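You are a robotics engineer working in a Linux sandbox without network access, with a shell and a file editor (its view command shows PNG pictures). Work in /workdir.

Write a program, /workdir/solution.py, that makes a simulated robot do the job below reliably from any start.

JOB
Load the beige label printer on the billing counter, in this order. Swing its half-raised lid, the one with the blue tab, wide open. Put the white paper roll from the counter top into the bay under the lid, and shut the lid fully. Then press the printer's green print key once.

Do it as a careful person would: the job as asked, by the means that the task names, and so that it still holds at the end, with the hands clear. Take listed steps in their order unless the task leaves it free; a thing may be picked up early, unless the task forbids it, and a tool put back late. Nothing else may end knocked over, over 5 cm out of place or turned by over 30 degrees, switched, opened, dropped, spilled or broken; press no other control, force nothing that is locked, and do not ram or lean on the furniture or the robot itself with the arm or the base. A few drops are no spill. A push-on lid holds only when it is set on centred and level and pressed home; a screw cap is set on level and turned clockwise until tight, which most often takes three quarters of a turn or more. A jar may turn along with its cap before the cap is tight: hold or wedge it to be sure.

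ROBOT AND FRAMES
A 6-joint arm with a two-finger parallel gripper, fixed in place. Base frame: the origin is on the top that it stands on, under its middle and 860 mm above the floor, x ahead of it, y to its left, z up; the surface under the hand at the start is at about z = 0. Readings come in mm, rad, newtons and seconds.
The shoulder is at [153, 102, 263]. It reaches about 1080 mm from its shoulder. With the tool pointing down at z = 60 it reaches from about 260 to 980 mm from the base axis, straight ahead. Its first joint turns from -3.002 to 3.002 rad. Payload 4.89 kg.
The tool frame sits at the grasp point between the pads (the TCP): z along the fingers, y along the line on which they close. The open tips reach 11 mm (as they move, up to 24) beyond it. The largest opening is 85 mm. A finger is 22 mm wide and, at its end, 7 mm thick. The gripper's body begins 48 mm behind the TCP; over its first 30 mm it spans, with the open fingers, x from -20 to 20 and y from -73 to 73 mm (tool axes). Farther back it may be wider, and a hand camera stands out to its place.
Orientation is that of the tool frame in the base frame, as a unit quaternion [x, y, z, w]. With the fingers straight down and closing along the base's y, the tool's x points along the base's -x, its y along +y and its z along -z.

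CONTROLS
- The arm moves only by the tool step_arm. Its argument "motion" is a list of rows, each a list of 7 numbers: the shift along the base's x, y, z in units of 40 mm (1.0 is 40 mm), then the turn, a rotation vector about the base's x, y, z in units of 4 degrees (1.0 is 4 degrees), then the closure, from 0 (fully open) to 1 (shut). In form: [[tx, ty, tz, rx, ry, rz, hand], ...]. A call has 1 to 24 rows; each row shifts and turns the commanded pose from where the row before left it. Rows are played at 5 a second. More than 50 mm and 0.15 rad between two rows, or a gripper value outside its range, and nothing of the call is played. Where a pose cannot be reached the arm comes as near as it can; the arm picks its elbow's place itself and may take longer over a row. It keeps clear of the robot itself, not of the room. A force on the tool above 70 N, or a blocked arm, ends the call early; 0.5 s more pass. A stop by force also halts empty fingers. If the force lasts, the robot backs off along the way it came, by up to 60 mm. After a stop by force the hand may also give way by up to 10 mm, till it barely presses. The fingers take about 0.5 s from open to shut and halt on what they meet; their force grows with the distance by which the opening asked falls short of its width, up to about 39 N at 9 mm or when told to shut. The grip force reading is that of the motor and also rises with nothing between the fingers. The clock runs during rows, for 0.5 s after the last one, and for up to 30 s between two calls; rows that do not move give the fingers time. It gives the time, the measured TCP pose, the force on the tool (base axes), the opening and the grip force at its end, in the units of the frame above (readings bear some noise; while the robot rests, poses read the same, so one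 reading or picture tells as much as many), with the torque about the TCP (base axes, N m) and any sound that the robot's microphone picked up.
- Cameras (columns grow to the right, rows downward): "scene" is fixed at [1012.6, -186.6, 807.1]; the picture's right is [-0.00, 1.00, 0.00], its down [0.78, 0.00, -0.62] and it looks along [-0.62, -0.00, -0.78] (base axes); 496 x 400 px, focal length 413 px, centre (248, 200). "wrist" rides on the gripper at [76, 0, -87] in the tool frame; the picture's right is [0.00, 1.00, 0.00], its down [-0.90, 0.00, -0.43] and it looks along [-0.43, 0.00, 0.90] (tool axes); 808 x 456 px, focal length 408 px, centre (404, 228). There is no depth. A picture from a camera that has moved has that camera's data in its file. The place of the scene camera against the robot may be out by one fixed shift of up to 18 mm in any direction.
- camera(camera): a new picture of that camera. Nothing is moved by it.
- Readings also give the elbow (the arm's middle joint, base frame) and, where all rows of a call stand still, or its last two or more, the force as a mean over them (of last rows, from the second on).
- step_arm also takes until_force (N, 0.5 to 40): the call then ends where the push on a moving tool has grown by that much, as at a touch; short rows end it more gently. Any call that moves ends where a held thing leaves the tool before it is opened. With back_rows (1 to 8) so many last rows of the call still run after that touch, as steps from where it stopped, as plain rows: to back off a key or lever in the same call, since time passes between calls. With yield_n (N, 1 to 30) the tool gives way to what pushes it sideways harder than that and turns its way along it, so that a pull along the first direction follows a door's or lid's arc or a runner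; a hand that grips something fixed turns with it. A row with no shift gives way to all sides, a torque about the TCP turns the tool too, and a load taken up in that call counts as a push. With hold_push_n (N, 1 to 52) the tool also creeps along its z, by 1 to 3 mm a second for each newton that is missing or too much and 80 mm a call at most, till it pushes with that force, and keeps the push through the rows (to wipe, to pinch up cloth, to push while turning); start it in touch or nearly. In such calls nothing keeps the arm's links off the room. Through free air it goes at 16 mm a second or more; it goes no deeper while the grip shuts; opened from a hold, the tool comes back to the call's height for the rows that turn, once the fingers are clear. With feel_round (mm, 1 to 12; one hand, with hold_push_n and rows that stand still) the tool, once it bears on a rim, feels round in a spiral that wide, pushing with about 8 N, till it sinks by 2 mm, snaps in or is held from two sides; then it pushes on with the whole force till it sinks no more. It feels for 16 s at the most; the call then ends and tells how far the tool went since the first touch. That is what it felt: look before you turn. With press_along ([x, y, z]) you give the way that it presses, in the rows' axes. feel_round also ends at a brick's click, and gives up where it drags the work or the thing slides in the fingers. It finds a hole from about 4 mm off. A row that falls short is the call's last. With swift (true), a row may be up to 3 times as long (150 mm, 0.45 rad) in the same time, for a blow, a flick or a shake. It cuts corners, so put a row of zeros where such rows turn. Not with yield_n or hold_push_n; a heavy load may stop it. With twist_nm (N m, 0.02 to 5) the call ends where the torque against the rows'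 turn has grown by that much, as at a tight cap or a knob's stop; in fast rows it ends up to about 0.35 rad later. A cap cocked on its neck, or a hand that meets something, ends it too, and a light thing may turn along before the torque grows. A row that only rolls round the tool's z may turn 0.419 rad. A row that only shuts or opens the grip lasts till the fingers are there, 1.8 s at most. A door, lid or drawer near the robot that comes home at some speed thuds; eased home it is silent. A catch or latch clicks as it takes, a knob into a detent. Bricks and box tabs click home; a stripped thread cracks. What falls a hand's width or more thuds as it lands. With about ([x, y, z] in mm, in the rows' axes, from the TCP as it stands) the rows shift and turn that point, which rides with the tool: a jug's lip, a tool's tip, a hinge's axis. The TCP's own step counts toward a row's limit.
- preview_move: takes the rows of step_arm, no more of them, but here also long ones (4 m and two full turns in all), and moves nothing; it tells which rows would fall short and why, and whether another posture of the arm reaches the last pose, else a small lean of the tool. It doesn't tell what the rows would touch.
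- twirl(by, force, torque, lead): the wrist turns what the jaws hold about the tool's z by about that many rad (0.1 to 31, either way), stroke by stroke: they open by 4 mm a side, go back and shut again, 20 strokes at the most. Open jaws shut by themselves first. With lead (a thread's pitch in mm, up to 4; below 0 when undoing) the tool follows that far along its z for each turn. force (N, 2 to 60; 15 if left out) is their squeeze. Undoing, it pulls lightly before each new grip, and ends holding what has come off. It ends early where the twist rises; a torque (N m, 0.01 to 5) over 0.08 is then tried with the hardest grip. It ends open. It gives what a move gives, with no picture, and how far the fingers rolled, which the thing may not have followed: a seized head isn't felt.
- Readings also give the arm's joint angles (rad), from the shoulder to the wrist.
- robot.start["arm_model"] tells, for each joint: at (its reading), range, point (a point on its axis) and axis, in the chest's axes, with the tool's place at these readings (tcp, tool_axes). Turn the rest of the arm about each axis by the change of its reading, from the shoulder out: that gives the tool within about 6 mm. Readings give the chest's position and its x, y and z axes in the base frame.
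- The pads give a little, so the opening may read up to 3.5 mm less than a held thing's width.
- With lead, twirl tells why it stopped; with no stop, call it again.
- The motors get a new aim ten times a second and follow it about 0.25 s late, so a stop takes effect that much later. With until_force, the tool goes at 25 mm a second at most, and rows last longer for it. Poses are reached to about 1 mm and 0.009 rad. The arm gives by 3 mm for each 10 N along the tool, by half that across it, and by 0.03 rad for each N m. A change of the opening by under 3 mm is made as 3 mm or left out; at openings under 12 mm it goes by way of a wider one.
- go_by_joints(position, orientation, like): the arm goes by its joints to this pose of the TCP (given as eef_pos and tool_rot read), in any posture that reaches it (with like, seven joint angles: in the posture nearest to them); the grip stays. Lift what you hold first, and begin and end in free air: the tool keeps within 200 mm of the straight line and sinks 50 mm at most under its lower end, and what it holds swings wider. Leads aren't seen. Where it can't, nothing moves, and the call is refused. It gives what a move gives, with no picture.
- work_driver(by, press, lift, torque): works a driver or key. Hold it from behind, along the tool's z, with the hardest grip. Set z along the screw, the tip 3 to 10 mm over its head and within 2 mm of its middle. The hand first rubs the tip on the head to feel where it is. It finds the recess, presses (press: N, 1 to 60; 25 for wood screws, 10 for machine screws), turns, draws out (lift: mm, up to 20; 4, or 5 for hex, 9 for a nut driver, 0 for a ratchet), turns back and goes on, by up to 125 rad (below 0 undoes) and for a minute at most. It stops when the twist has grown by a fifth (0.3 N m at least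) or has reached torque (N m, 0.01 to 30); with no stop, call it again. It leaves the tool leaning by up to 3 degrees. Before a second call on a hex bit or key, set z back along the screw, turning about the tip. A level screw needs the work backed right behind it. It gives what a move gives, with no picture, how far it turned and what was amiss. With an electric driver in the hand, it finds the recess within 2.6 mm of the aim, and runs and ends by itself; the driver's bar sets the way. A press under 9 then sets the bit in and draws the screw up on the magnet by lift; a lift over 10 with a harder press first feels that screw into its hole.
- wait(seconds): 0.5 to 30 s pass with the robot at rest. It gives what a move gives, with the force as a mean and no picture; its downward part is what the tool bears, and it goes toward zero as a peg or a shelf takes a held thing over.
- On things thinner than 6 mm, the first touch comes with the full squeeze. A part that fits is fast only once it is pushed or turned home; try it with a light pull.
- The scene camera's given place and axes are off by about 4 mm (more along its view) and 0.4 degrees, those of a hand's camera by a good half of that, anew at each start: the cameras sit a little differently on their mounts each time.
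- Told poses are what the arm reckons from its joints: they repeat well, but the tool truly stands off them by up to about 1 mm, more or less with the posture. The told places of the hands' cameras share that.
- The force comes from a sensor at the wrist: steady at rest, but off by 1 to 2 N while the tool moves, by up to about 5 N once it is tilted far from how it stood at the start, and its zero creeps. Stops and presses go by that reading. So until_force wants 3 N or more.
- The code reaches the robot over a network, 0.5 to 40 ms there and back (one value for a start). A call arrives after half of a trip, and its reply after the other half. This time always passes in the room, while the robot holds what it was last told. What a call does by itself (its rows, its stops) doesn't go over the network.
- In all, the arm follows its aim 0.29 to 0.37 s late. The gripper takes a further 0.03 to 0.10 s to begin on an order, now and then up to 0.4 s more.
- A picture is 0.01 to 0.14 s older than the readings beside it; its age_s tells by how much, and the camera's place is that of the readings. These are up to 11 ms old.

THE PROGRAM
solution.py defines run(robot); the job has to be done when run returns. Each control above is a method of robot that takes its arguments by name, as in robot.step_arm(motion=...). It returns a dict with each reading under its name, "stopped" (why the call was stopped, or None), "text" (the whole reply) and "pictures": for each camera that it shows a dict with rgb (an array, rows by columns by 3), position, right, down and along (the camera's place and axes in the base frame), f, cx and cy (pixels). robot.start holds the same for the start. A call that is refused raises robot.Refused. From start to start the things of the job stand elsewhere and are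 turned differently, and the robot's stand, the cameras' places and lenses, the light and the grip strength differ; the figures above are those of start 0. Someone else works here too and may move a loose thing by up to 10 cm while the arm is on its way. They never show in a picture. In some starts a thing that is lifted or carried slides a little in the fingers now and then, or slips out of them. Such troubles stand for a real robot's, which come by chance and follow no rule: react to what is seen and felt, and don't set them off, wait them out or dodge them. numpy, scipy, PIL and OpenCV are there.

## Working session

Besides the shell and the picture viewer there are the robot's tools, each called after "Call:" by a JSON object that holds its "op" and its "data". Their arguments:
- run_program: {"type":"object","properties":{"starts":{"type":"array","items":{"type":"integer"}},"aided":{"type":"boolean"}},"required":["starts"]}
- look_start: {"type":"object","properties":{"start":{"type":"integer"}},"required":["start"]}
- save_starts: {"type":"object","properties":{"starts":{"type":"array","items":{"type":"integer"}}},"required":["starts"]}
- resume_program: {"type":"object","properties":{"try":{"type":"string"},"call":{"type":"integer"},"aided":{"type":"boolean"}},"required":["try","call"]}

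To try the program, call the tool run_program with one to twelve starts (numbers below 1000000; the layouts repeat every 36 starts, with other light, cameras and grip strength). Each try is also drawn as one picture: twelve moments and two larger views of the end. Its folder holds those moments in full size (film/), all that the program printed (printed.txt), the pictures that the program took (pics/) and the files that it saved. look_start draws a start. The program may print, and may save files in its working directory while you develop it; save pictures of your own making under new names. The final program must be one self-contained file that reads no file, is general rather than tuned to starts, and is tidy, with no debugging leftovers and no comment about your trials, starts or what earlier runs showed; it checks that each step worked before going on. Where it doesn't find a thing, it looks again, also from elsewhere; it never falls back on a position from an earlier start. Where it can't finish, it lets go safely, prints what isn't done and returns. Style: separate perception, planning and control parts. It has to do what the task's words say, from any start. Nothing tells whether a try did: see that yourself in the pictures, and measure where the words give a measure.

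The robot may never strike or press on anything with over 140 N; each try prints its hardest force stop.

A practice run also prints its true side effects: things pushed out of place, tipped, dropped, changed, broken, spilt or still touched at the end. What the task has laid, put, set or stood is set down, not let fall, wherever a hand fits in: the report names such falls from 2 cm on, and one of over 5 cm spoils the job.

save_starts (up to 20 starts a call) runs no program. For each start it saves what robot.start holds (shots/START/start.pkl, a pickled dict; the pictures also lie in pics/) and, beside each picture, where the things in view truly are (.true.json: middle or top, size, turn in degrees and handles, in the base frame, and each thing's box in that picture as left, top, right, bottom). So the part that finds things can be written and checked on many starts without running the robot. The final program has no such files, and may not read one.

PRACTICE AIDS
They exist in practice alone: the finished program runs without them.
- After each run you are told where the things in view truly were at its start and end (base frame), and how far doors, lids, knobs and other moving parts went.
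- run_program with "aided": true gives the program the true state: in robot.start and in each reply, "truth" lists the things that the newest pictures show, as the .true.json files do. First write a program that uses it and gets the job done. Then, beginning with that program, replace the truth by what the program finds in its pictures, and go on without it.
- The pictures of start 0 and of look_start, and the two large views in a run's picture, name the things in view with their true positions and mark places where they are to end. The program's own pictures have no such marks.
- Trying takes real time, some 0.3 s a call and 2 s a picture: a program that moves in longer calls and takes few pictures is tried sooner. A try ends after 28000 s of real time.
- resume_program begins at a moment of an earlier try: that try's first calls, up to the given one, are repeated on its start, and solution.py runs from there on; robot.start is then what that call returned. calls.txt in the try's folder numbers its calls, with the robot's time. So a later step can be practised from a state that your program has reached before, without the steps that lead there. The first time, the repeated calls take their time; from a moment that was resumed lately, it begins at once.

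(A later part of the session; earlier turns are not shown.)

View /workdir/dev/m_s0.png

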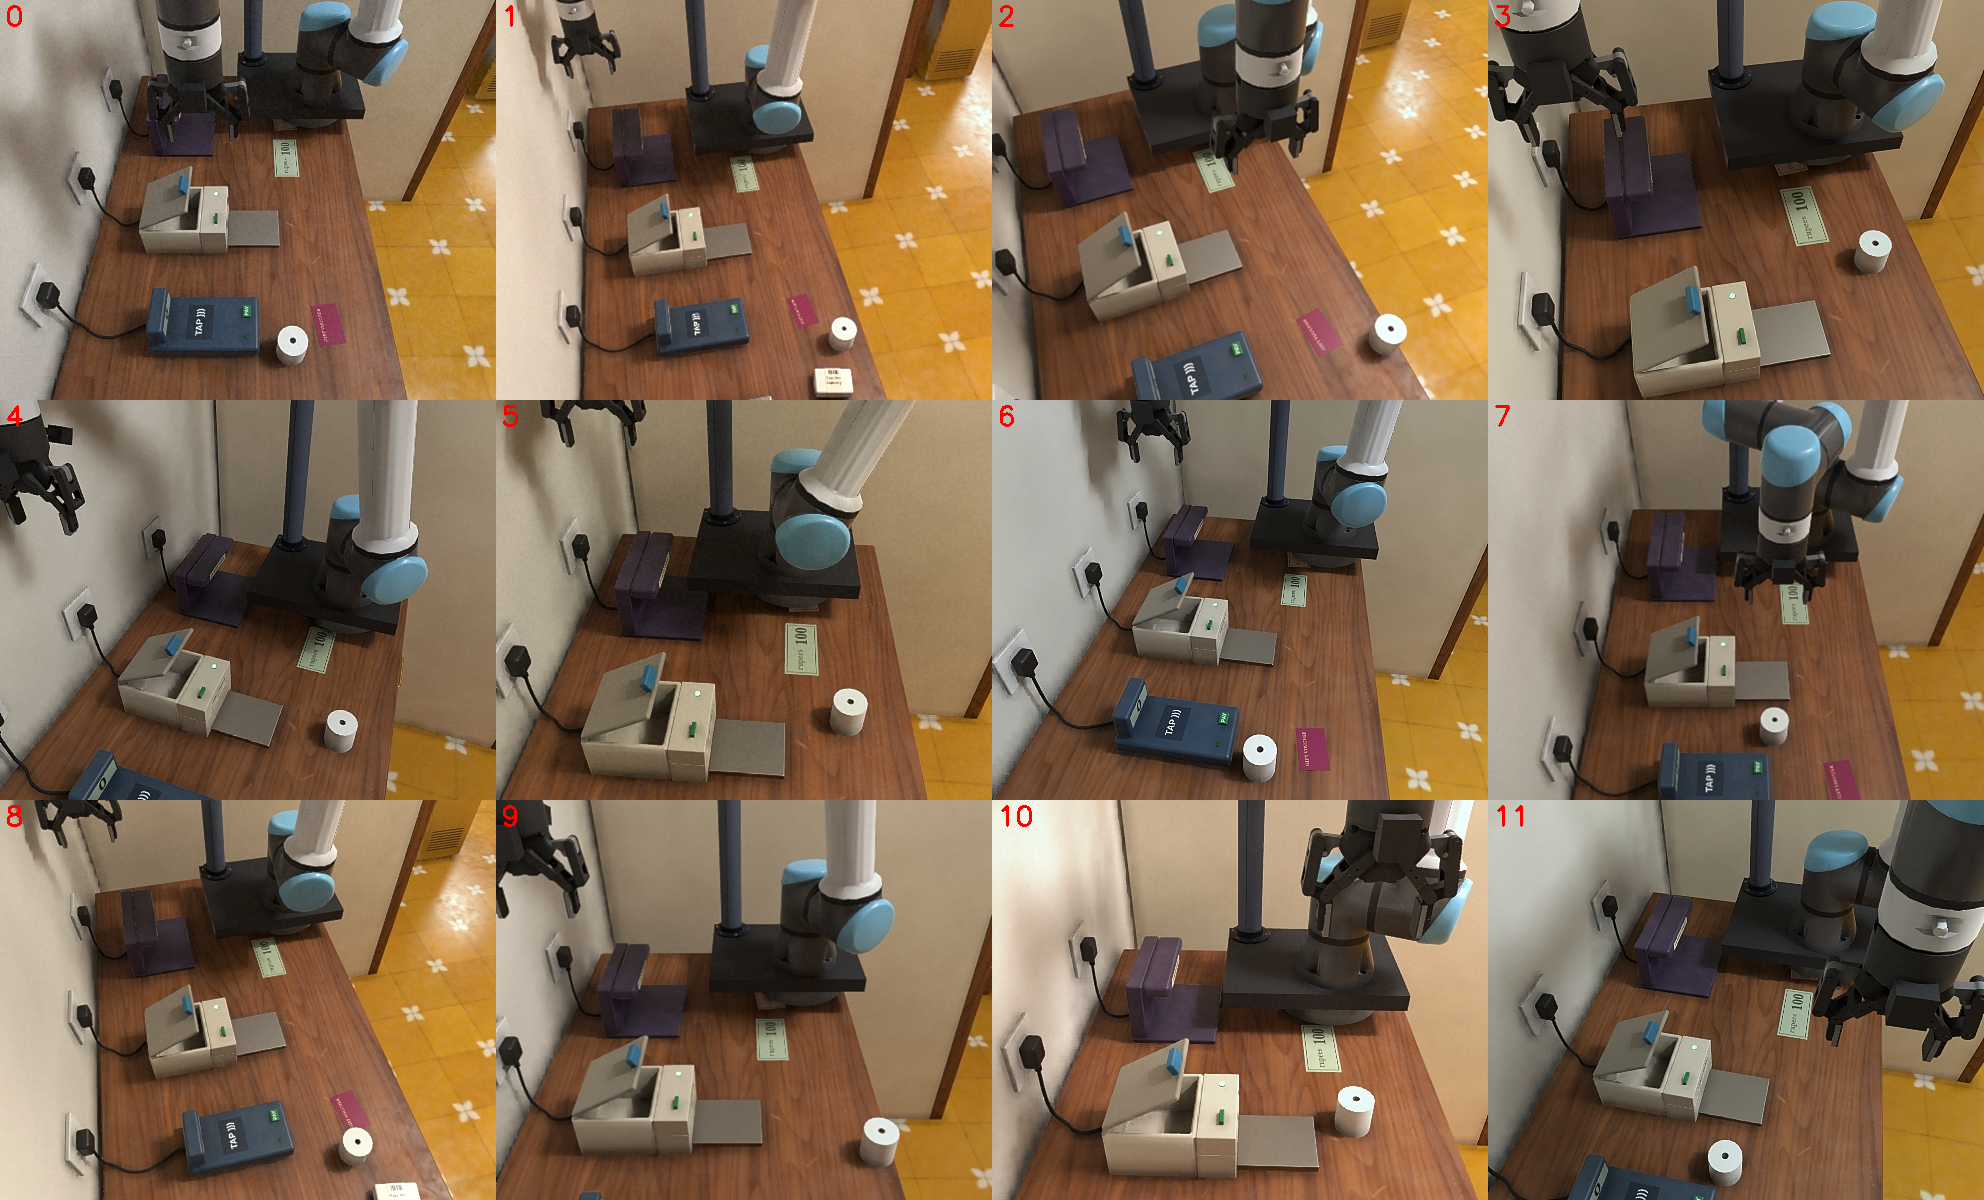

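View /workdir/dev/m_w0.png

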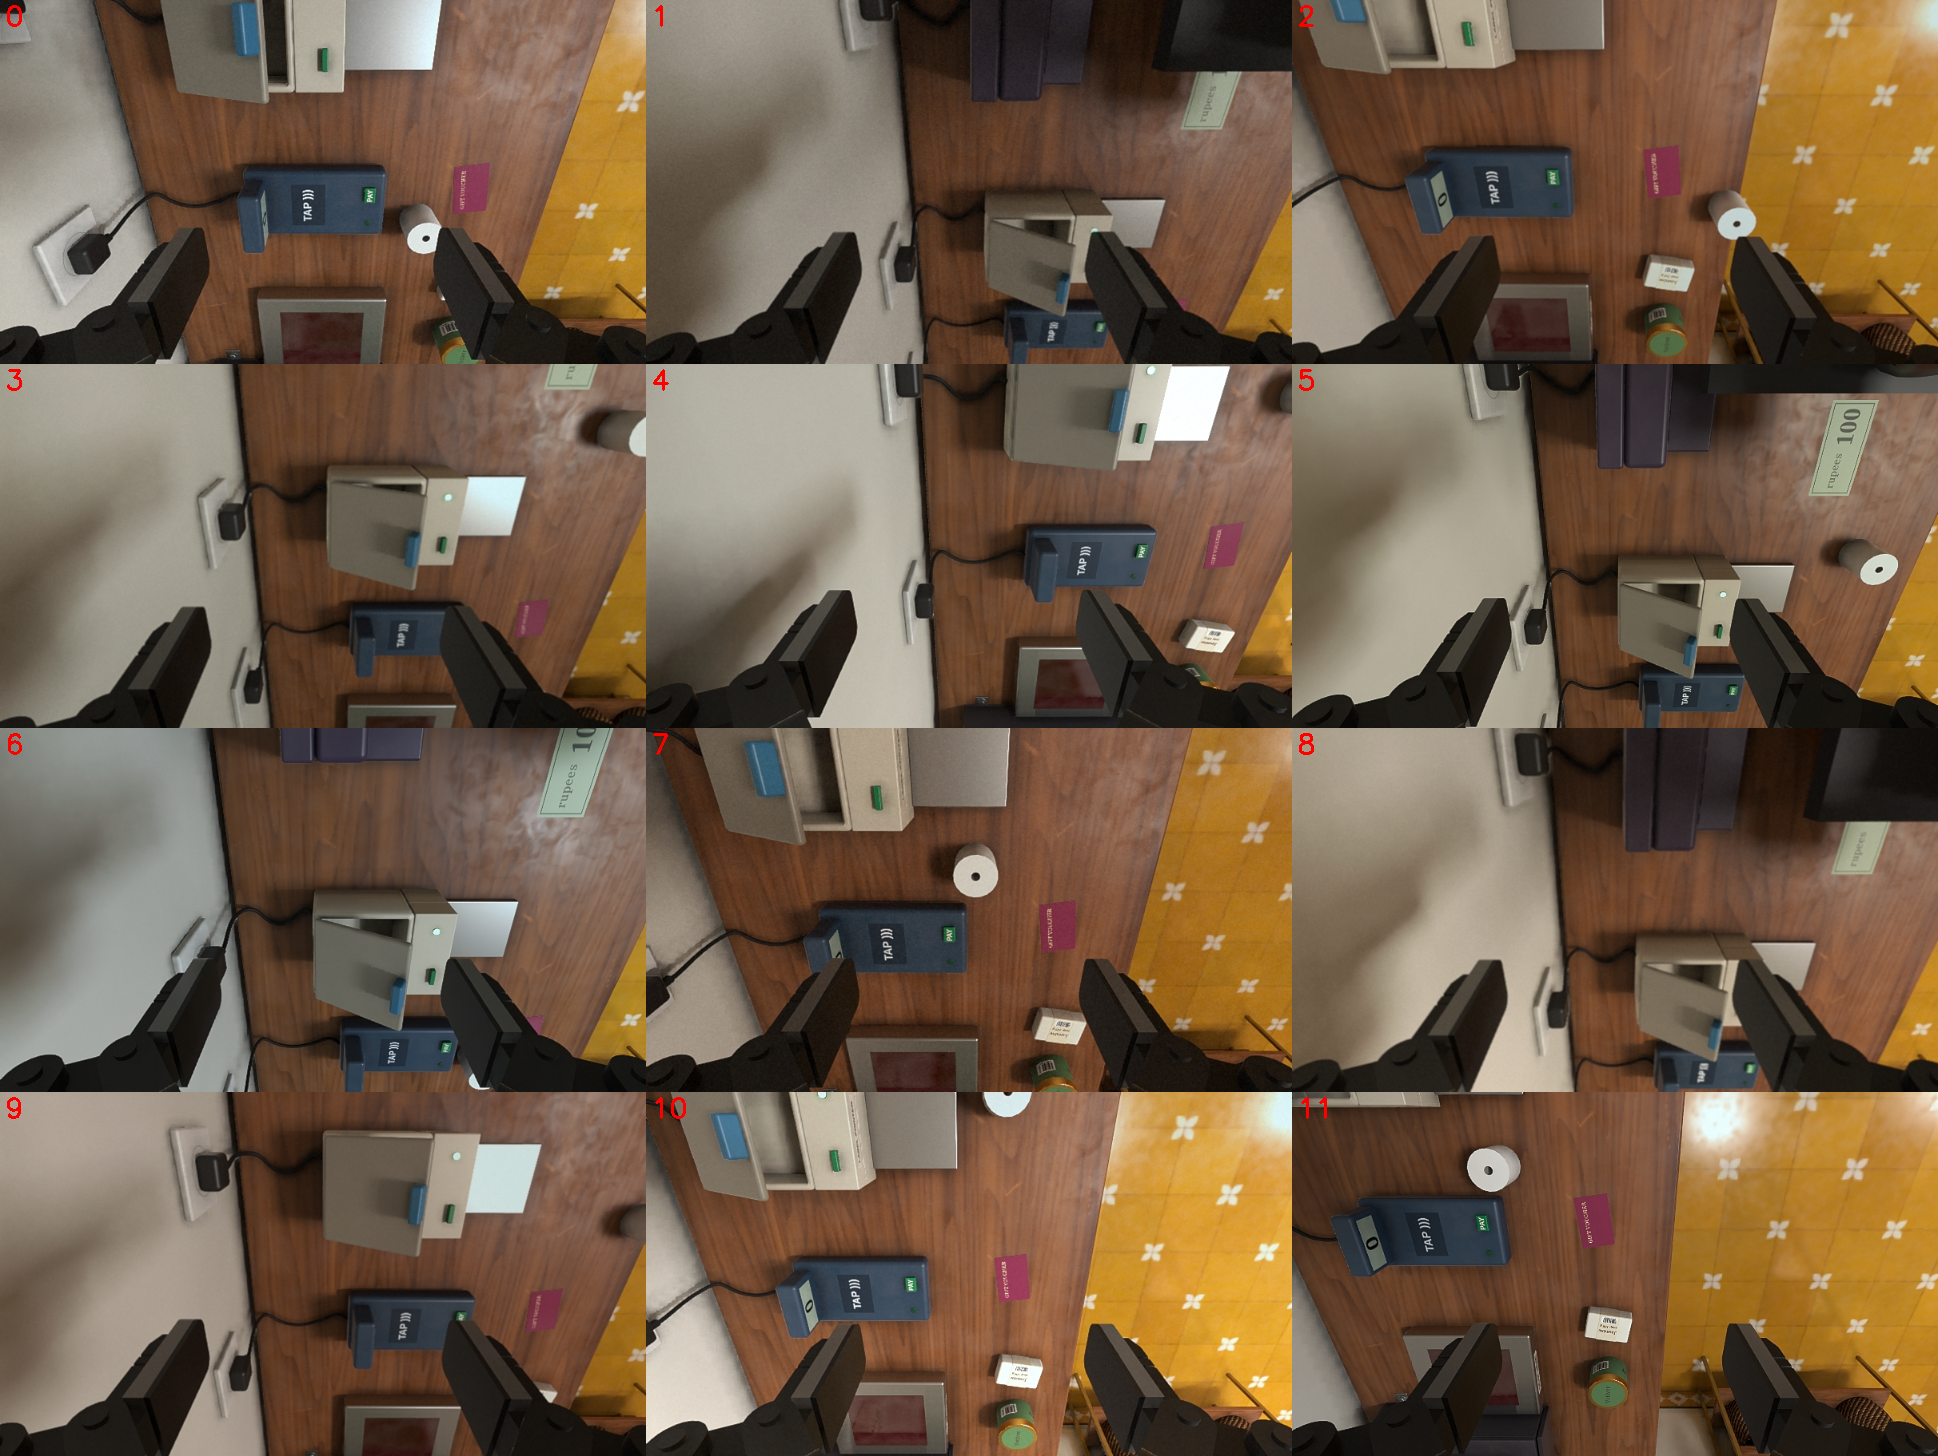

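```bash
cd /workdir; cat > dev/lst.py <<'E'
import pickle, numpy as np, cv2, json
for s in range(26):
    d=pickle.load(open(f'shots/{s}/start.pkl','rb'))
    T={}
    for c in('scene','wrist'):
        for t in json.load(open(f'shots/{s}/pics/000_{c}.true.json'))['things']: T[t['name']]=t
    g=lambda n,k: T.get(n,{}).get(k)
    P='label printer';L=P+' lid';R='thermal paper roll';K=P+' print key';B=P+' roll bay'
    print(s,d['eef_pos'],d['tool_rot'],d['pictures']['scene']['position'],d['pictures']['scene']['rgb'].shape,d['pictures']['scene']['f'],d['pictures']['wrist']['rgb'].shape,d['pictures']['wrist']['f'], d['chest position'], d['joint angles'])
    print('   P',g(P,'centre'),g(P,'size'),g(P,'yaw'),'L',g(L,'pivot'),g(L,'axis'),g(L,'now'),g(L,'shut_open'),g(L,'handles'),'\n   R',g(R,'centre'),g(R,'size'),g(R,'tilt'),'K',g(K,'centre'),g(K,'handles'),g(K,'axis'),'B',g(B,'top'),g(B,'size'),g(B,'yaw'), [n for n in T if not n.startswith('label') and not n.startswith('card') and not n.startswith('thermal')])
E
python3 dev/lst.py
```

```text
0 [540.1, -254.0, 373.4] [0.0, 1.0, -0.001, 0.0] [1012.6 -186.6  807.1] (400, 496, 3) 412.6 (456, 808, 3) 408.3 [-1.1, 0.2, 262.9] [-0.733, 0.098, 0.0, 1.655, 1.754, 1.573, -0.733]
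   P [469.0, -263.0, 43.0] [130.0, 305.0, 85.0] 180.0 L [469.0, -414.0, 92.0] [1.0, 0.0, 0.0] 30.0 [0.0, 100.0] [[469.0, -318.0, 166.0]] 
   R [753.0, -99.0, 29.0] [56.0, 56.0, 57.0] 0 K [499.0, -252.0, 85.0] [[499.0, -248.0, 85.0]] [0.0, -1.0, 0.0] B [469.0, -350.0, 8.0] [108.0, 108.0] 180.0 []
1 [177.1, -439.8, 408.4] [0.0, 1.0, 0.0, 0.0] [1267.1 -285.8 1176.8] (400, 496, 3) 549.5 (456, 808, 3) 408.3 [-0.1, -0.0, 263.0] [-1.609, -0.131, 0.0, 1.789, 1.656, 1.571, -1.609]
   P None None None L [420.0, -414.0, 92.0] [1.0, 0.0, 0.0] 30.0 [0.0, 100.0] [[420.0, -318.0, 166.0]] 
   R [740.0, 49.0, 29.0] [56.0, 56.0, 57.0] 0 K None None None B [420.0, -350.0, 8.0] [108.0, 108.0] 180.0 ['note checker plug', 'note checker', 'note checker cord']
2 [516.6, -95.2, 386.2] [0.0, 1.0, 0.0, 0.0] [ 923.9 -274.2  867. ] (400, 496, 3) 468.2 (456, 808, 3) 408.3 [-0.0, 0.1, 263.2] [-0.497, -0.096, 0.0, 1.815, 1.719, 1.571, -0.497]
   P [420.0, -263.0, 43.0] [130.0, 305.0, 85.0] 180.0 L [420.0, -414.0, 92.0] [1.0, 0.0, 0.0] 30.0 [0.0, 100.0] [[420.0, -318.0, 166.0]] 
   R [708.0, 87.0, 29.0] [56.0, 56.0, 57.0] 0 K [450.0, -252.0, 85.0] [[450.0, -248.0, 85.0]] [0.0, -1.0, 0.0] B [420.0, -350.0, 8.0] [108.0, 108.0] 180.0 ['voucher card']
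3 [378.9, -421.7, 424.0] [0.0, 1.0, 0.0, 0.0] [ 848.8 -309.5  848.9] (400, 496, 3) 549.5 (456, 808, 3) 408.3 [0.0, -0.2, 263.0] [-1.18, 0.047, 0.0, 1.578, 1.627, 1.571, -1.18]
   P [470.0, -263.0, 43.0] [130.0, 305.0, 85.0] 180.0 L [470.0, -414.0, 92.0] [1.0, 0.0, 0.0] 30.0 [0.0, 100.0] [[470.0, -318.0, 166.0]] 
   R [354.0, 12.0, 29.0] [56.0, 56.0, 57.0] 0 K [500.0, -252.0, 85.0] [[500.0, -248.0, 85.0]] [0.0, -1.0, 0.0] B None None None ['note checker plug', 'note checker']
4 [477.5, -419.7, 429.5] [0.0, 1.0, 0.0, 0.001] [932.1  53.1 754.8] (400, 496, 3) 449.9 (456, 808, 3) 408.3 [-0.1, -0.0, 263.1] [-1.018, 0.201, 0.0, 1.391, 1.592, 1.571, -1.016]
   P [420.0, -213.0, 43.0] [130.0, 305.0, 85.0] 180.0 L [420.0, -364.0, 92.0] [1.0, 0.0, 0.0] 30.0 [0.0, 100.0] [[420.0, -268.0, 166.0]] 
   R [405.0, 61.0, 29.0] [56.0, 56.0, 57.0] 0 K [450.0, -202.0, 85.0] [[450.0, -198.0, 85.0]] [0.0, -1.0, 0.0] B [420.0, -300.0, 8.0] [108.0, 108.0] 180.0 []
5 [225.8, -316.4, 417.4] [0.0, 1.0, -0.002, -0.001] [963.  -54.5 734.7] (400, 496, 3) 517.9 (456, 808, 3) 408.3 [0.0, 0.0, 262.8] [-1.471, -0.389, 0.0, 1.953, 1.566, 1.573, -1.471]
   P None None None L [470.0, -314.0, 92.0] [1.0, 0.0, 0.0] 30.0 [0.0, 100.0] [[470.0, -218.0, 166.0]] 
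   R [403.0, 95.0, 29.0] [56.0, 56.0, 57.0] 0 K [500.0, -152.0, 85.0] [[500.0, -148.0, 85.0]] [0.0, -1.0, 0.0] B [470.0, -250.0, 8.0] [108.0, 108.0] 180.0 ['note checker plug', 'note checker', 'note checker cord']
6 [298.7, -398.1, 365.9] [0.0, 1.0, 0.0, 0.0] [1120.2  -82.2  668. ] (400, 496, 3) 404.9 (456, 808, 3) 408.3 [0.1, -0.0, 263.0] [-1.323, -0.093, 0.0, 1.864, 1.77, 1.571, -1.323]
   P [470.0, -263.0, 43.0] [130.0, 305.0, 85.0] 180.0 L [470.0, -414.0, 92.0] [1.0, 0.0, 0.0] 30.0 [0.0, 100.0] [[470.0, -318.0, 166.0]] 
   R [751.0, -111.0, 29.0] [56.0, 56.0, 57.0] 0 K [500.0, -252.0, 85.0] [[500.0, -248.0, 85.0]] [0.0, -1.0, 0.0] B None None None ['note checker plug', 'note checker', 'note checker cord']
7 [533.7, -107.6, 353.5] [0.0, 1.0, 0.0, 0.0] [1163.4 -187.4 1023.2] (400, 496, 3) 549.5 (456, 808, 3) 408.3 [-1.3, 0.0, 263.0] [-0.501, -0.03, 0.0, 1.838, 1.808, 1.571, -0.501]
   P [469.0, -212.0, 43.0] [130.0, 305.0, 85.0] -180.0 L [469.0, -364.0, 92.0] [1.0, 0.0, 0.0] 30.0 [0.0, 100.0] [[469.0, -268.0, 166.0]] 
   R [596.0, -99.0, 29.0] [56.0, 56.0, 57.0] 0 K [499.0, -201.0, 85.0] [[499.0, -198.0, 85.0]] [0.0, -1.0, 0.0] B [469.0, -300.0, 8.0] [108.0, 108.0] -180.0 ['voucher card']
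8 [155.1, -448.9, 402.0] [0.001, 1.0, -0.001, 0.0] [ 988.4 -321.7  909.2] (400, 496, 3) 452.7 (456, 808, 3) 408.3 [0.0, 0.0, 263.1] [-1.658, -0.122, 0.0, 1.798, 1.677, 1.571, -1.656]
   P None None None L [420.0, -414.0, 92.0] [1.0, 0.0, 0.0] 30.0 [0.0, 100.0] [[420.0, -318.0, 166.0]] 
   R [733.0, -45.0, 29.0] [56.0, 56.0, 57.0] 0 K [450.0, -252.0, 85.0] [[450.0, -248.0, 85.0]] [0.0, -1.0, 0.0] B [420.0, -350.0, 8.0] [108.0, 108.0] 180.0 ['note checker plug', 'note checker', 'note checker cord']
9 [460.4, -412.9, 416.2] [0.0, 1.0, 0.0, 0.0] [1077.7 -145.9  690.4] (400, 496, 3) 502.3 (456, 808, 3) 408.3 [-1.2, -0.0, 263.1] [-1.035, 0.164, 0.0, 1.468, 1.632, 1.571, -1.033]
   P [469.0, -262.0, 43.0] [130.0, 305.0, 85.0] -180.0 L [469.0, -414.0, 92.0] [1.0, 0.0, 0.0] 30.0 [0.0, 100.0] [[469.0, -318.0, 166.0]] 
   R [533.0, 82.0, 29.0] [56.0, 56.0, 57.0] 0 K [499.0, -251.0, 85.0] [[499.0, -248.0, 85.0]] [0.0, -1.0, 0.0] B None None None ['note checker plug']
10 [481.4, -42.0, 406.2] [0.0, 1.0, -0.001, 0.001] [ 985.7 -164.3  640. ] (400, 496, 3) 536.1 (456, 808, 3) 408.3 [0.0, 0.1, 263.0] [-0.421, -0.211, 0.0, 1.861, 1.649, 1.571, -0.421]
   P [420.0, -213.0, 43.0] [130.0, 305.0, 85.0] 180.0 L [420.0, -364.0, 92.0] [1.0, 0.0, 0.0] 30.0 [0.0, 100.0] [[420.0, -268.0, 166.0]] 
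   R [375.0, 2.0, 29.0] [56.0, 56.0, 57.0] 0 K [450.0, -202.0, 85.0] [[450.0, -198.0, 85.0]] [0.0, -1.0, 0.0] B [420.0, -300.0, 8.0] [108.0, 108.0] 180.0 ['voucher card']
11 [622.5, 62.1, 422.7] [0.0, 1.0, 0.0, 0.0] [951.1 -28.1 800. ] (400, 496, 3) 478.7 (456, 808, 3) 408.3 [-1.3, -0.1, 263.1] [-0.129, 0.14, 0.0, 1.48, 1.62, 1.571, -0.129]
   P None None None L [469.0, -364.0, 92.0] [1.0, 0.0, 0.0] 30.0 [0.0, 100.0] [[469.0, -268.0, 166.0]] 
   R [611.0, -107.0, 29.0] [56.0, 56.0, 57.0] 0 K [499.0, -201.0, 85.0] [[499.0, -198.0, 85.0]] [0.0, -1.0, 0.0] B [469.0, -300.0, 8.0] [108.0, 108.0] -180.0 ['voucher card']
12 [466.7, -138.9, 403.1] [0.001, 1.0, 0.0, 0.0] [925.6 203.5 703.9] (400, 496, 3) 483.3 (456, 808, 3) 408.3 [0.1, -0.1, 263.1] [-0.646, -0.194, 0.0, 1.855, 1.66, 1.571, -0.646]
   P [470.0, -213.0, 43.0] [130.0, 305.0, 85.0] 180.0 L [470.0, -364.0, 92.0] [1.0, 0.0, 0.0] 30.0 [0.0, 100.0] [[470.0, -268.0, 166.0]] 
   R [546.0, 33.0, 29.0] [56.0, 56.0, 57.0] 0 K [500.0, -202.0, 85.0] [[500.0, -198.0, 85.0]] [0.0, -1.0, 0.0] B [470.0, -300.0, 8.0] [108.0, 108.0] 180.0 []
13 [532.4, 86.2, 364.8] [0.001, 1.0, 0.0, 0.0] [ 916.6 -153.8  837.2] (400, 496, 3) 407.6 (456, 808, 3) 408.3 [-1.0, 0.1, 262.8] [-0.101, -0.049, 0.0, 1.827, 1.778, 1.571, -0.101]
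   P None None None L [469.0, -364.0, 92.0] [1.0, 0.0, 0.0] 30.0 [0.0, 100.0] [[469.0, -268.0, 166.0]] 
   R [710.0, -51.0, 29.0] [56.0, 56.0, 57.0] 0 K [499.0, -202.0, 85.0] [[499.0, -198.0, 85.0]] [0.0, -1.0, 0.0] B [469.0, -300.0, 8.0] [108.0, 108.0] 180.0 ['voucher card']
14 [429.0, -276.5, 418.9] [0.0, 1.0, 0.0, 0.0] [-103.9 -357.5  833.9] (400, 496, 3) 508.8 (456, 808, 3) 408.3 [-0.1, 0.1, 263.1] [-0.939, -0.119, 0.0, 1.751, 1.632, 1.571, -0.939]
   P [420.0, -263.0, 43.0] [130.0, 305.0, 85.0] 180.0 L [420.0, -414.0, 92.0] [1.0, 0.0, 0.0] 30.0 [0.0, 100.0] [[420.0, -318.0, 166.0]] 
   R [510.0, 64.0, 29.0] [56.0, 56.0, 57.0] 0 K [450.0, -252.0, 85.0] [[450.0, -248.0, 85.0]] [0.0, -1.0, 0.0] B [420.0, -350.0, 8.0] [108.0, 108.0] 180.0 []
15 [98.3, -552.1, 424.9] [0.002, 1.0, -0.001, 0.0] [ 499.1 -854.3  678. ] (400, 496, 3) 530.3 (456, 808, 3) 408.3 [0.1, -0.1, 263.0] [-1.747, 0.106, 0.0, 1.511, 1.62, 1.569, -1.744]
   P [111.0, -483.0, 43.0] [130.0, 305.0, 85.0] 135.0 L [4.0, -590.0, 92.0] [0.71, -0.71, 0.0] 30.0 [0.0, 100.0] [[72.0, -522.0, 166.0]] 
   R [195.0, -233.0, 29.0] [56.0, 56.0, 57.0] 0 K [140.0, -496.0, 85.0] [[143.0, -494.0, 85.0]] [-0.71, -0.71, 0.0] B None None None []
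16 [284.2, -399.2, 429.8] [0.0, 1.0, 0.0, 0.0] [808.1  56.7 873.7] (400, 496, 3) 494.5 (456, 808, 3) 408.3 [-0.0, 0.0, 263.1] [-1.356, -0.127, 0.0, 1.731, 1.604, 1.571, -1.356]
   P None None None L [470.0, -414.0, 92.0] [1.0, 0.0, 0.0] 30.0 [0.0, 100.0] [[470.0, -318.0, 166.0]] 
   R [385.0, 17.0, 29.0] [56.0, 56.0, 57.0] 0 K [500.0, -252.0, 85.0] [[500.0, -248.0, 85.0]] [0.0, -1.0, 0.0] B [470.0, -350.0, 8.0] [108.0, 108.0] 180.0 ['note checker plug', 'note checker', 'note checker cord']
17 [451.6, -247.1, 369.5] [0.0, 1.0, 0.0, 0.0] [ 933.6 -138.2  798.2] (400, 496, 3) 538.9 (456, 808, 3) 408.3 [0.0, 0.0, 263.0] [-0.857, -0.098, 0.0, 1.861, 1.763, 1.571, -0.855]
   P [470.0, -213.0, 43.0] [130.0, 305.0, 85.0] 180.0 L [470.0, -364.0, 92.0] [1.0, 0.0, 0.0] 30.0 [0.0, 100.0] [[470.0, -268.0, 166.0]] 
   R [530.0, 38.0, 29.0] [56.0, 56.0, 57.0] 0 K [500.0, -202.0, 85.0] [[500.0, -198.0, 85.0]] [0.0, -1.0, 0.0] B [470.0, -300.0, 8.0] [108.0, 108.0] 180.0 []
18 [351.3, -350.9, 358.2] [0.0, 1.0, 0.0, 0.0] [867.9  76.5 841.7] (400, 496, 3) 456.3 (456, 808, 3) 408.3 [0.0, -0.0, 262.9] [-1.176, -0.11, 0.0, 1.901, 1.789, 1.569, -1.176]
   P [470.0, -263.0, 43.0] [130.0, 305.0, 85.0] 180.0 L [470.0, -414.0, 92.0] [1.0, 0.0, 0.0] 30.0 [0.0, 100.0] [[470.0, -318.0, 166.0]] 
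   R [594.0, 15.0, 29.0] [56.0, 56.0, 57.0] 0 K [500.0, -252.0, 85.0] [[500.0, -248.0, 85.0]] [0.0, -1.0, 0.0] B [470.0, -350.0, 8.0] [108.0, 108.0] 180.0 ['note checker plug', 'note checker', 'note checker cord']
19 [533.4, -269.9, 403.4] [0.0, 1.0, 0.0, 0.0] [   5.8 -356.4  798.1] (400, 496, 3) 549.5 (456, 808, 3) 408.3 [-1.0, -0.1, 262.9] [-0.766, 0.093, 0.0, 1.581, 1.676, 1.571, -0.766]
   P [469.0, -212.0, 43.0] [130.0, 305.0, 85.0] -180.0 L [469.0, -364.0, 92.0] [1.0, 0.0, 0.0] 30.0 [0.0, 100.0] [[469.0, -268.0, 166.0]] 
   R [579.0, -94.0, 29.0] [56.0, 56.0, 57.0] 0 K [499.0, -201.0, 85.0] [[499.0, -198.0, 85.0]] [0.0, -1.0, 0.0] B [469.0, -300.0, 8.0] [108.0, 108.0] -180.0 []
20 [501.4, -185.7, 393.6] [0.0, 1.0, 0.0, 0.0] [1368.   334.3  858.6] (400, 496, 3) 549.5 (456, 808, 3) 408.3 [-1.0, 0.0, 263.0] [-0.681, -0.065, 0.0, 1.766, 1.702, 1.571, -0.679]
   P [469.0, -262.0, 43.0] [130.0, 305.0, 85.0] -180.0 L [469.0, -414.0, 92.0] [1.0, 0.0, 0.0] 30.0 [0.0, 100.0] [[469.0, -318.0, 166.0]] 
   R [763.0, 79.0, 29.0] [56.0, 56.0, 57.0] 0 K [499.0, -251.0, 85.0] [[499.0, -248.0, 85.0]] [0.0, -1.0, 0.0] B [469.0, -350.0, 8.0] [108.0, 108.0] -180.0 []
21 [507.5, -41.0, 447.2] [0.0, 1.0, 0.0, 0.0] [845.8 443.4 740.9] (400, 496, 3) 527.8 (456, 808, 3) 408.3 [-0.0, -0.2, 263.1] [-0.394, -0.148, 0.0, 1.703, 1.555, 1.571, -0.394]
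   P [483.0, 112.0, 43.0] [130.0, 305.0, 85.0] -135.0 L [590.0, 4.0, 92.0] [0.71, 0.71, 0.0] 30.0 [0.0, 100.0] [[522.0, 72.0, 166.0]] 
   R [233.0, 216.0, 29.0] [56.0, 56.0, 57.0] 0 K [496.0, 141.0, 85.0] [[494.0, 143.0, 85.0]] [0.71, -0.71, 0.0] B [544.0, 50.0, 8.0] [108.0, 108.0] -135.0 ['note checker plug']
22 [178.6, -441.0, 389.5] [0.0, 1.0, -0.001, -0.001] [ 893.7 -229.6  884.7] (400, 496, 3) 485.4 (456, 808, 3) 408.3 [0.1, -0.1, 263.0] [-1.606, -0.124, 0.0, 1.831, 1.71, 1.573, -1.604]
   P None None None L [470.0, -414.0, 92.0] [1.0, 0.0, 0.0] 30.0 [0.0, 100.0] [[470.0, -318.0, 166.0]] 
   R [616.0, -49.0, 29.0] [56.0, 56.0, 57.0] 0 K [500.0, -252.0, 85.0] [[500.0, -248.0, 85.0]] [0.0, -1.0, 0.0] B None None None ['note checker plug', 'note checker', 'note checker cord']
23 [91.9, -425.2, 379.6] [0.0, 1.0, -0.001, 0.0] [909.  -98.3 783.2] (400, 496, 3) 520.9 (456, 808, 3) 408.3 [-0.0, -0.0, 263.0] [-1.815, -0.197, 0.0, 1.916, 1.721, 1.571, -1.817]
   P None None None L [420.0, -414.0, 92.0] [1.0, 0.0, 0.0] 30.0 [0.0, 100.0] [[420.0, -318.0, 166.0]] 
   R [391.0, 47.0, 29.0] [56.0, 56.0, 57.0] 0 K [450.0, -252.0, 85.0] [[450.0, -248.0, 85.0]] [0.0, -1.0, 0.0] B [420.0, -350.0, 8.0] [108.0, 108.0] 180.0 ['note checker plug', 'note checker', 'note checker cord']
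24 [310.1, -317.0, 403.9] [0.0, 1.0, 0.0, -0.001] [983.9 -64.5 744.3] (400, 496, 3) 526.6 (456, 808, 3) 408.3 [0.1, -0.2, 263.2] [-1.241, -0.262, 0.0, 1.902, 1.641, 1.573, -1.241]
   P [470.0, -263.0, 43.0] [130.0, 305.0, 85.0] 180.0 L [470.0, -414.0, 92.0] [1.0, 0.0, 0.0] 30.0 [0.0, 100.0] [[470.0, -318.0, 166.0]] 
   R [346.0, 49.0, 29.0] [56.0, 56.0, 57.0] 0 K [500.0, -252.0, 85.0] [[500.0, -248.0, 85.0]] [0.0, -1.0, 0.0] B [470.0, -350.0, 8.0] [108.0, 108.0] 180.0 ['note checker plug', 'note checker', 'note checker cord']
25 [541.1, -204.6, 391.3] [0.0, 1.0, 0.0, 0.0] [-130.5 -371.7  793.5] (400, 496, 3) 549.5 (456, 808, 3) 408.3 [-1.1, 0.0, 263.3] [-0.66, 0.042, 0.0, 1.667, 1.709, 1.571, -0.66]
   P [469.0, -212.0, 43.0] [130.0, 305.0, 85.0] -180.0 L [469.0, -364.0, 92.0] [1.0, 0.0, 0.0] 30.0 [0.0, 100.0] [[469.0, -268.0, 166.0]] 
   R [417.0, 41.0, 29.0] [56.0, 56.0, 57.0] 0 K [499.0, -201.0, 85.0] [[499.0, -198.0, 85.0]] [0.0, -1.0, 0.0] B None None None []
```

View /workdir/dev/m_s1.png

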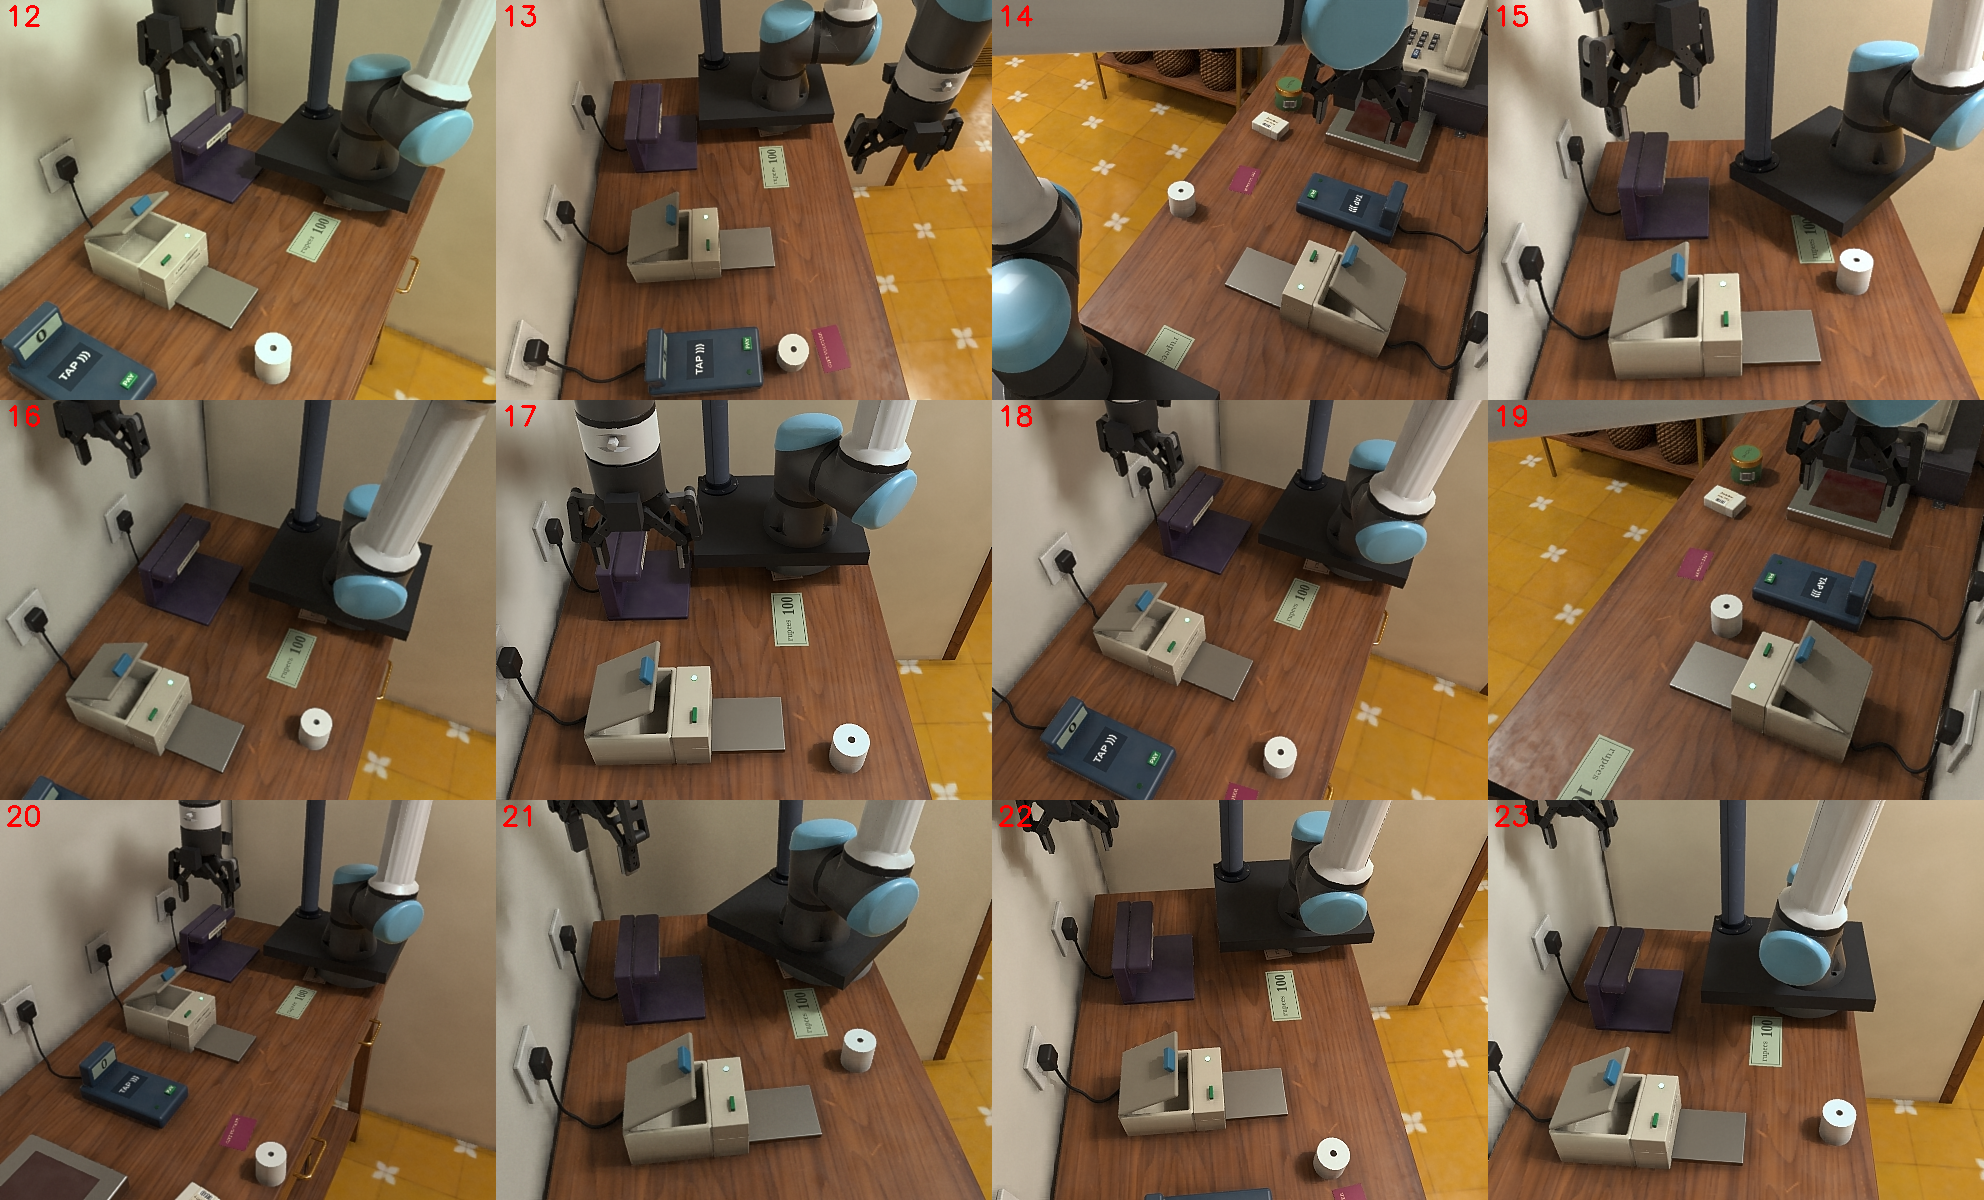

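```bash
cd /workdir; cat > dev/lib.py <<'E'
import numpy as np, cv2, pickle, time
from scipy.spatial.transform import Rotation as Rot
Z=np.array([0,0,1.])
def unit(v): v=np.asarray(v,float); return v/np.linalg.norm(v)
class Arm:
    def __init__(s,robot):
        s.r=robot; s.last=robot.start; s.grip=0.0 if robot.start['finger_gap']>80 else 1.0; s.n=0
    @property
    def pos(s): return np.array(s.last['eef_pos'],float)
    @property
    def R(s): return Rot.from_quat(s.last['tool_rot']).as_matrix()
    def rows(s,wps,step=40,ang=0.12,grip=None):
        p,R=s.pos,s.R; rows=[]; g=s.grip if grip is None else grip
        for q,Q in wps:
            q=p if q is None else np.asarray(q,float); Q=R if Q is None else Q
            rv=Rot.from_matrix(Q@R.T).as_rotvec(); d=q-p
            n=int(max(1,np.ceil(np.linalg.norm(d)/step),np.ceil(np.linalg.norm(rv)/ang)))
            rows+= [list(d/n/40)+list(np.degrees(rv)/n/4)+[g]]*n
            p,R=q,Q
        return rows
    def play(s,rows,**k):
        for i in range(0,len(rows),24):
            s.last=s.r.step_arm(motion=[[float(x) for x in r] for r in rows[i:i+24]],**k)
            s.grip=rows[i][6]
            if s.last['stopped']: print('STOP',s.last['stopped']); break
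        return s.last
    def go(s,p=None,R=None,step=40,ang=0.12,grip=None,**k):
        return s.play(s.rows([(p,R)],step,ang,grip),**k)
    def setgrip(s,g):
        return s.play([[0,0,0,0,0,0,g]])
    def show(s,tag):
        l=s.last; print(tag,l['time'],l['eef_pos'],l['tool_rot'],'F',l['wrist_force'],'T',l['wrist_torque'],'gap',l['finger_gap'],l['grip_force'],l['stopped'],l.get('sound'))
    def snap(s,name,cam='wrist'):
        o=s.r.camera(camera=cam); p=o['pictures'][cam]
        pickle.dump(dict(pic=p,truth=o.get('truth'),pos=s.pos,R=s.R,gap=s.last['finger_gap']),open(name+'.pkl','wb'))
        return o
def truth(o):
    t=o['truth']
    if isinstance(t,dict):
        t=t.get('things',t)
    if isinstance(t,dict):
        t=[x for v in t.values() for x in (v['things'] if isinstance(v,dict) else v)]
    return {x['name']:x for x in t}
class Frame:
    def __init__(s,T):
        l=T['label printer lid']; s.o=np.array(l['pivot'],float)*[1,1,0]; s.u=unit(l['axis']); s.v=np.cross(Z,s.u); s.M=np.c_[s.u,s.v,Z]
    def p(s,u,v,z): return s.o+s.M@[u,v,z]
    def R(s,yaw=0,pitch=0):
        # yaw 0: tool x = +v ; pitch>0: fingers point toward -v
        B=np.c_[[0,1,0],[1,0,0],[0,0,-1]].astype(float)
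        return s.M@Rot.from_euler('z',yaw,degrees=True).as_matrix()@Rot.from_euler('x',-pitch,degrees=True).as_matrix()@B
E
cat > dev/e1.py <<'E'
def run(robot):
    print(type(robot.start['truth']), str(robot.start['truth'])[:300])
    a=Arm(robot); T=truth(robot.start); F=Frame(T)
    views=[((0,150,330),0,0),((0,170,220),0,-20),((30,200,150),0,0),((0,250,130),0,30),((60,170,200),-90,0),((70,170,130),-90,0),((130,100,200),-90,15),((-100,120,230),90,0)]
    for i,(p,y,t) in enumerate(views):
        if i==7: a.go(F.p(60,170,280),F.R(0,0))
        if i==4: a.go(F.p(0,250,220),F.R(0,0))
        a.go(F.p(*p),F.R(y,t)); a.show(f'v{i} {F.p(*p)}')
        if i==0: print(a.last.keys()); print(a.last['text'])
        o=a.snap(f'v{i}')
        if i==0: print(o.keys()); print(o['text'])
    a.go(F.p(0,250,250),F.R(0,0))
    for g in (0.25,0.5,0.75,1.0):
        a.setgrip(g); a.show(g); a.snap(f'g{g}'); a.snap(f's{g}','scene')
E
cat dev/lib.py dev/e1.py > solution.py
```

```text
(no output)
```

Call:
{"op": "run_program", "data": {"starts": [0], "aided": true}}

```text
start 0: the program ran to its end; ended at 32 s after 31 calls; force stops 0; side effects: none; picture: runs/003_start0/film.png
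truly, at the start (base frame, mm): label printer lid middle [469.0, -356.0, 126.0], turned to 30.0 degrees (shut 0.0, open 100.0); thermal paper roll middle [753.0, -99.0, 29.0], turned -162.0 degrees; label printer roll bay top [469.0, -350.0, 8.0], turned 180.0 degrees; label printer print key middle [499.0, -252.0, 85.0], slid to -0.0 (shut 0.0, open 3.0); label printer middle [469.0, -263.0, 43.0], turned 180.0 degrees; label printer plug middle [439.0, -538.0, 150.0], turned 180.0 degrees; card reader pay key middle [689.0, -185.0, 38.0], slid to -0.0 (shut 0.0, open 3.0); card reader middle [709.0, -265.0, 48.0], turned 180.0 degrees; card reader plug middle [709.0, -538.0, 150.0], turned 180.0 degrees; label printer cord middle [441.0, -494.0, 35.0]; card reader cord middle [713.0, -478.0, 30.0]
truly, at the end (base frame, mm): label printer lid middle [469.0, -356.0, 126.0], turned to 30.0 degrees (shut 0.0, open 100.0); thermal paper roll middle [753.0, -99.0, 29.0], turned -162.0 degrees; label printer roll bay top [469.0, -350.0, 8.0], turned 180.0 degrees; label printer print key middle [499.0, -252.0, 85.0], slid to -0.0 (shut 0.0, open 3.0); label printer middle [469.0, -263.0, 43.0], turned 180.0 degrees; card reader pay key middle [689.0, -185.0, 38.0], slid to -0.0 (shut 0.0, open 3.0); card reader middle [709.0, -265.0, 48.0], turned 180.0 degrees; banknote middle [229.0, -80.0, 0.0], its own corners [[299.0, -48.0, 0.0], [159.0, -48.0, 0.0], [159.0, -112.0, 0.0], [299.0, -112.0, 0.0]], 100% lying open; voucher card middle [699.0, -20.0, 1.0], turned -172.0 degrees; label printer plug middle [439.0, -538.0, 150.0], turned 180.0 degrees; label printer cord middle [441.0, -494.0, 35.0]; card reader plug middle [709.0, -538.0, 150.0], turned 180.0 degrees
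truly, parts that move: label printer lid turns from 0 (shut) to 100 (open) degrees: 30 at the start, 30 to 30 on the way, 30 at the end; label printer print key slides from 0 (shut) to 3 (open) mm: -0 at the start, -0 to -0 on the way, -0 at the end; card reader pay key slides from 0 (shut) to 3 (open) mm: -0 at the start, -0 to -0 on the way, -0 at the end
n': [0.0, 100.0]}, {'name': 'thermal paper roll', 'centre': [753.0, -99.0, 29.0], 'size': [56.0, 56.0
v0 [ 469. -264.  330.] 3.5 [470.2, -263.6, 330.2] [0.709, 0.705, 0.001, -0.001] F [0.4, 0.5, -0.2] T [-0.07, 0.07, -0.01] gap 85.1 0.0 None None
dict_keys(['stopped', 'text', 'time', 'eef_pos', 'tool_rot', 'wrist_force', 'wrist_torque', 'finger_gap', 'grip_force', 'joint angles', 'elbow', "joints allow a turn about the tool's z of", 'chest position', 'chest axes', 'truth', 'pictures'])
time: 3.5
eef_pos: [470.2, -263.6, 330.2]
tool_rot: [0.709, 0.705, 0.001, -0.001]
wrist_force: [0.4, 0.5, -0.2]
wrist_torque: [-0.07, 0.07, -0.01]
finger_gap: 85.1
grip_force: 0.0
joint angles: [-0.85, -0.012, 0.0, 1.883, 1.869, 1.571, 0.724]
elbow: [62.0, 9.0, 688.0]
joints allow a turn about the tool's z of: [2.269, -3.665]
chest position: [-0.1, 0.2, 262.9]
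chest axes: [[1.0, 0.0, 0.0], [0.0, 1.0, 0.0], [0.0, 0.0, 1.0]]
dict_keys(['stopped', 'text', 'taken', 'truth', 'pictures'])
taken
v1 [ 469. -244.  220.] 5.7 [467.9, -244.4, 219.7] [0.694, 0.699, 0.123, -0.123] F [-0.9, 0.6, -0.1] T [-0.12, -0.15, -0.02] gap 85.1 0.1 None None
v2 [ 499. -214.  150.] 7.2 [498.9, -213.7, 150.3] [0.707, 0.707, 0.0, 0.003] F [-0.4, 0.2, 0.0] T [-0.03, -0.07, -0.01] gap 85.1 0.0 None None
v3 [ 469. -164.  130.] 8.9 [468.6, -164.8, 129.5] [0.683, 0.684, -0.181, 0.181] F [2.0, -0.3, 0.0] T [0.1, 0.3, -0.19] gap 85.1 0.1 None None
v4 [ 529. -244.  200.] 14.1 [529.6, -244.6, 200.6] [1.0, -0.002, 0.001, -0.002] F [0.0, 0.2, -0.4] T [-0.06, 0.0, -0.02] gap 85.1 0.0 None None
v5 [ 539. -244.  130.] 15.2 [539.3, -244.3, 130.2] [1.0, 0.002, 0.0, 0.003] F [0.0, -0.2, 0.0] T [0.02, -0.02, 0.0] gap 85.1 0.2 None None
v6 [ 599. -314.  200.] 16.6 [598.2, -313.1, 199.9] [0.991, -0.001, -0.131, 0.0] F [0.1, 0.2, -0.9] T [-0.04, 0.05, -0.01] gap 85.1 0.0 None None
v7 [ 369. -294.  230.] 23.6 [369.2, -294.0, 229.7] [0.002, 1.0, 0.002, -0.003] F [0.9, 0.3, -0.1] T [-0.06, 0.12, 0.0] gap 85.1 0.1 None None
0.25 28.1 [468.5, -163.7, 250.5] [0.704, 0.71, -0.001, 0.003] F [-0.2, -0.1, -0.5] T [0.01, -0.03, -0.01] gap 64.0 0.0 None None
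0.5 29.3 [468.6, -163.7, 250.5] [0.704, 0.71, -0.004, -0.001] F [-0.2, -0.2, -0.4] T [0.02, -0.03, 0.0] gap 41.9 0.0 None None
0.75 30.4 [468.6, -163.7, 250.5] [0.707, 0.708, -0.002, 0.001] F [-0.2, 0.0, -0.4] T [-0.01, -0.05, 0.01] gap 21.1 0.2 None None
1.0 32.0 [468.6, -163.7, 250.5] [0.707, 0.708, -0.002, 0.001] F [-0.3, -0.3, -0.4] T [0.03, -0.05, 0.02] gap 0.0 30.2 None None
```

```bash
cd /workdir; ls runs/003_start0 runs/003_start0/pics; ls; cat runs/003_start0/calls.txt | head -20
```

```text
runs/003_start0:
calls.txt
film
film.png
g0.25.pkl
g0.5.pkl
g0.75.pkl
g1.0.pkl
pics
printed.txt
s0.25.pkl
s0.5.pkl
s0.75.pkl
s1.0.pkl
solution.py
v0.pkl
v1.pkl
v2.pkl
v3.pkl
v4.pkl
v5.pkl
v6.pkl
v7.pkl

runs/003_start0/pics:
000_scene.json
000_scene.png
000_wrist.json
000_wrist.png
002_wrist.json
002_wrist.png
005_wrist.json
005_wrist.png
007_wrist.json
007_wrist.png
009_wrist.json
009_wrist.png
013_wrist.json
013_wrist.png
015_wrist.json
015_wrist.png
017_wrist.json
017_wrist.png
021_wrist.json
021_wrist.png
025_wrist.json
025_wrist.png
026_scene.json
026_scene.png
028_wrist.json
028_wrist.png
029_scene.json
029_scene.png
031_wrist.json
031_wrist.png
032_scene.json
032_scene.png
034_wrist.json
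034_wrist.png
035_scene.json
035_scene.png
dev
pics
runs
shots
solution.py
start0
1 3.5 s step_arm
2 3.5 s camera
3 5.7 s step_arm
4 5.8 s camera
5 7.2 s step_arm
6 7.2 s camera
7 8.9 s step_arm
8 8.9 s camera
9 10.6 s step_arm
10 14.1 s step_arm
11 14.2 s camera
12 15.2 s step_arm
13 15.3 s camera
14 16.6 s step_arm
15 16.6 s camera
16 20.1 s step_arm
17 23.6 s step_arm
18 23.6 s camera
19 27.1 s step_arm
20 28.1 s step_arm
```

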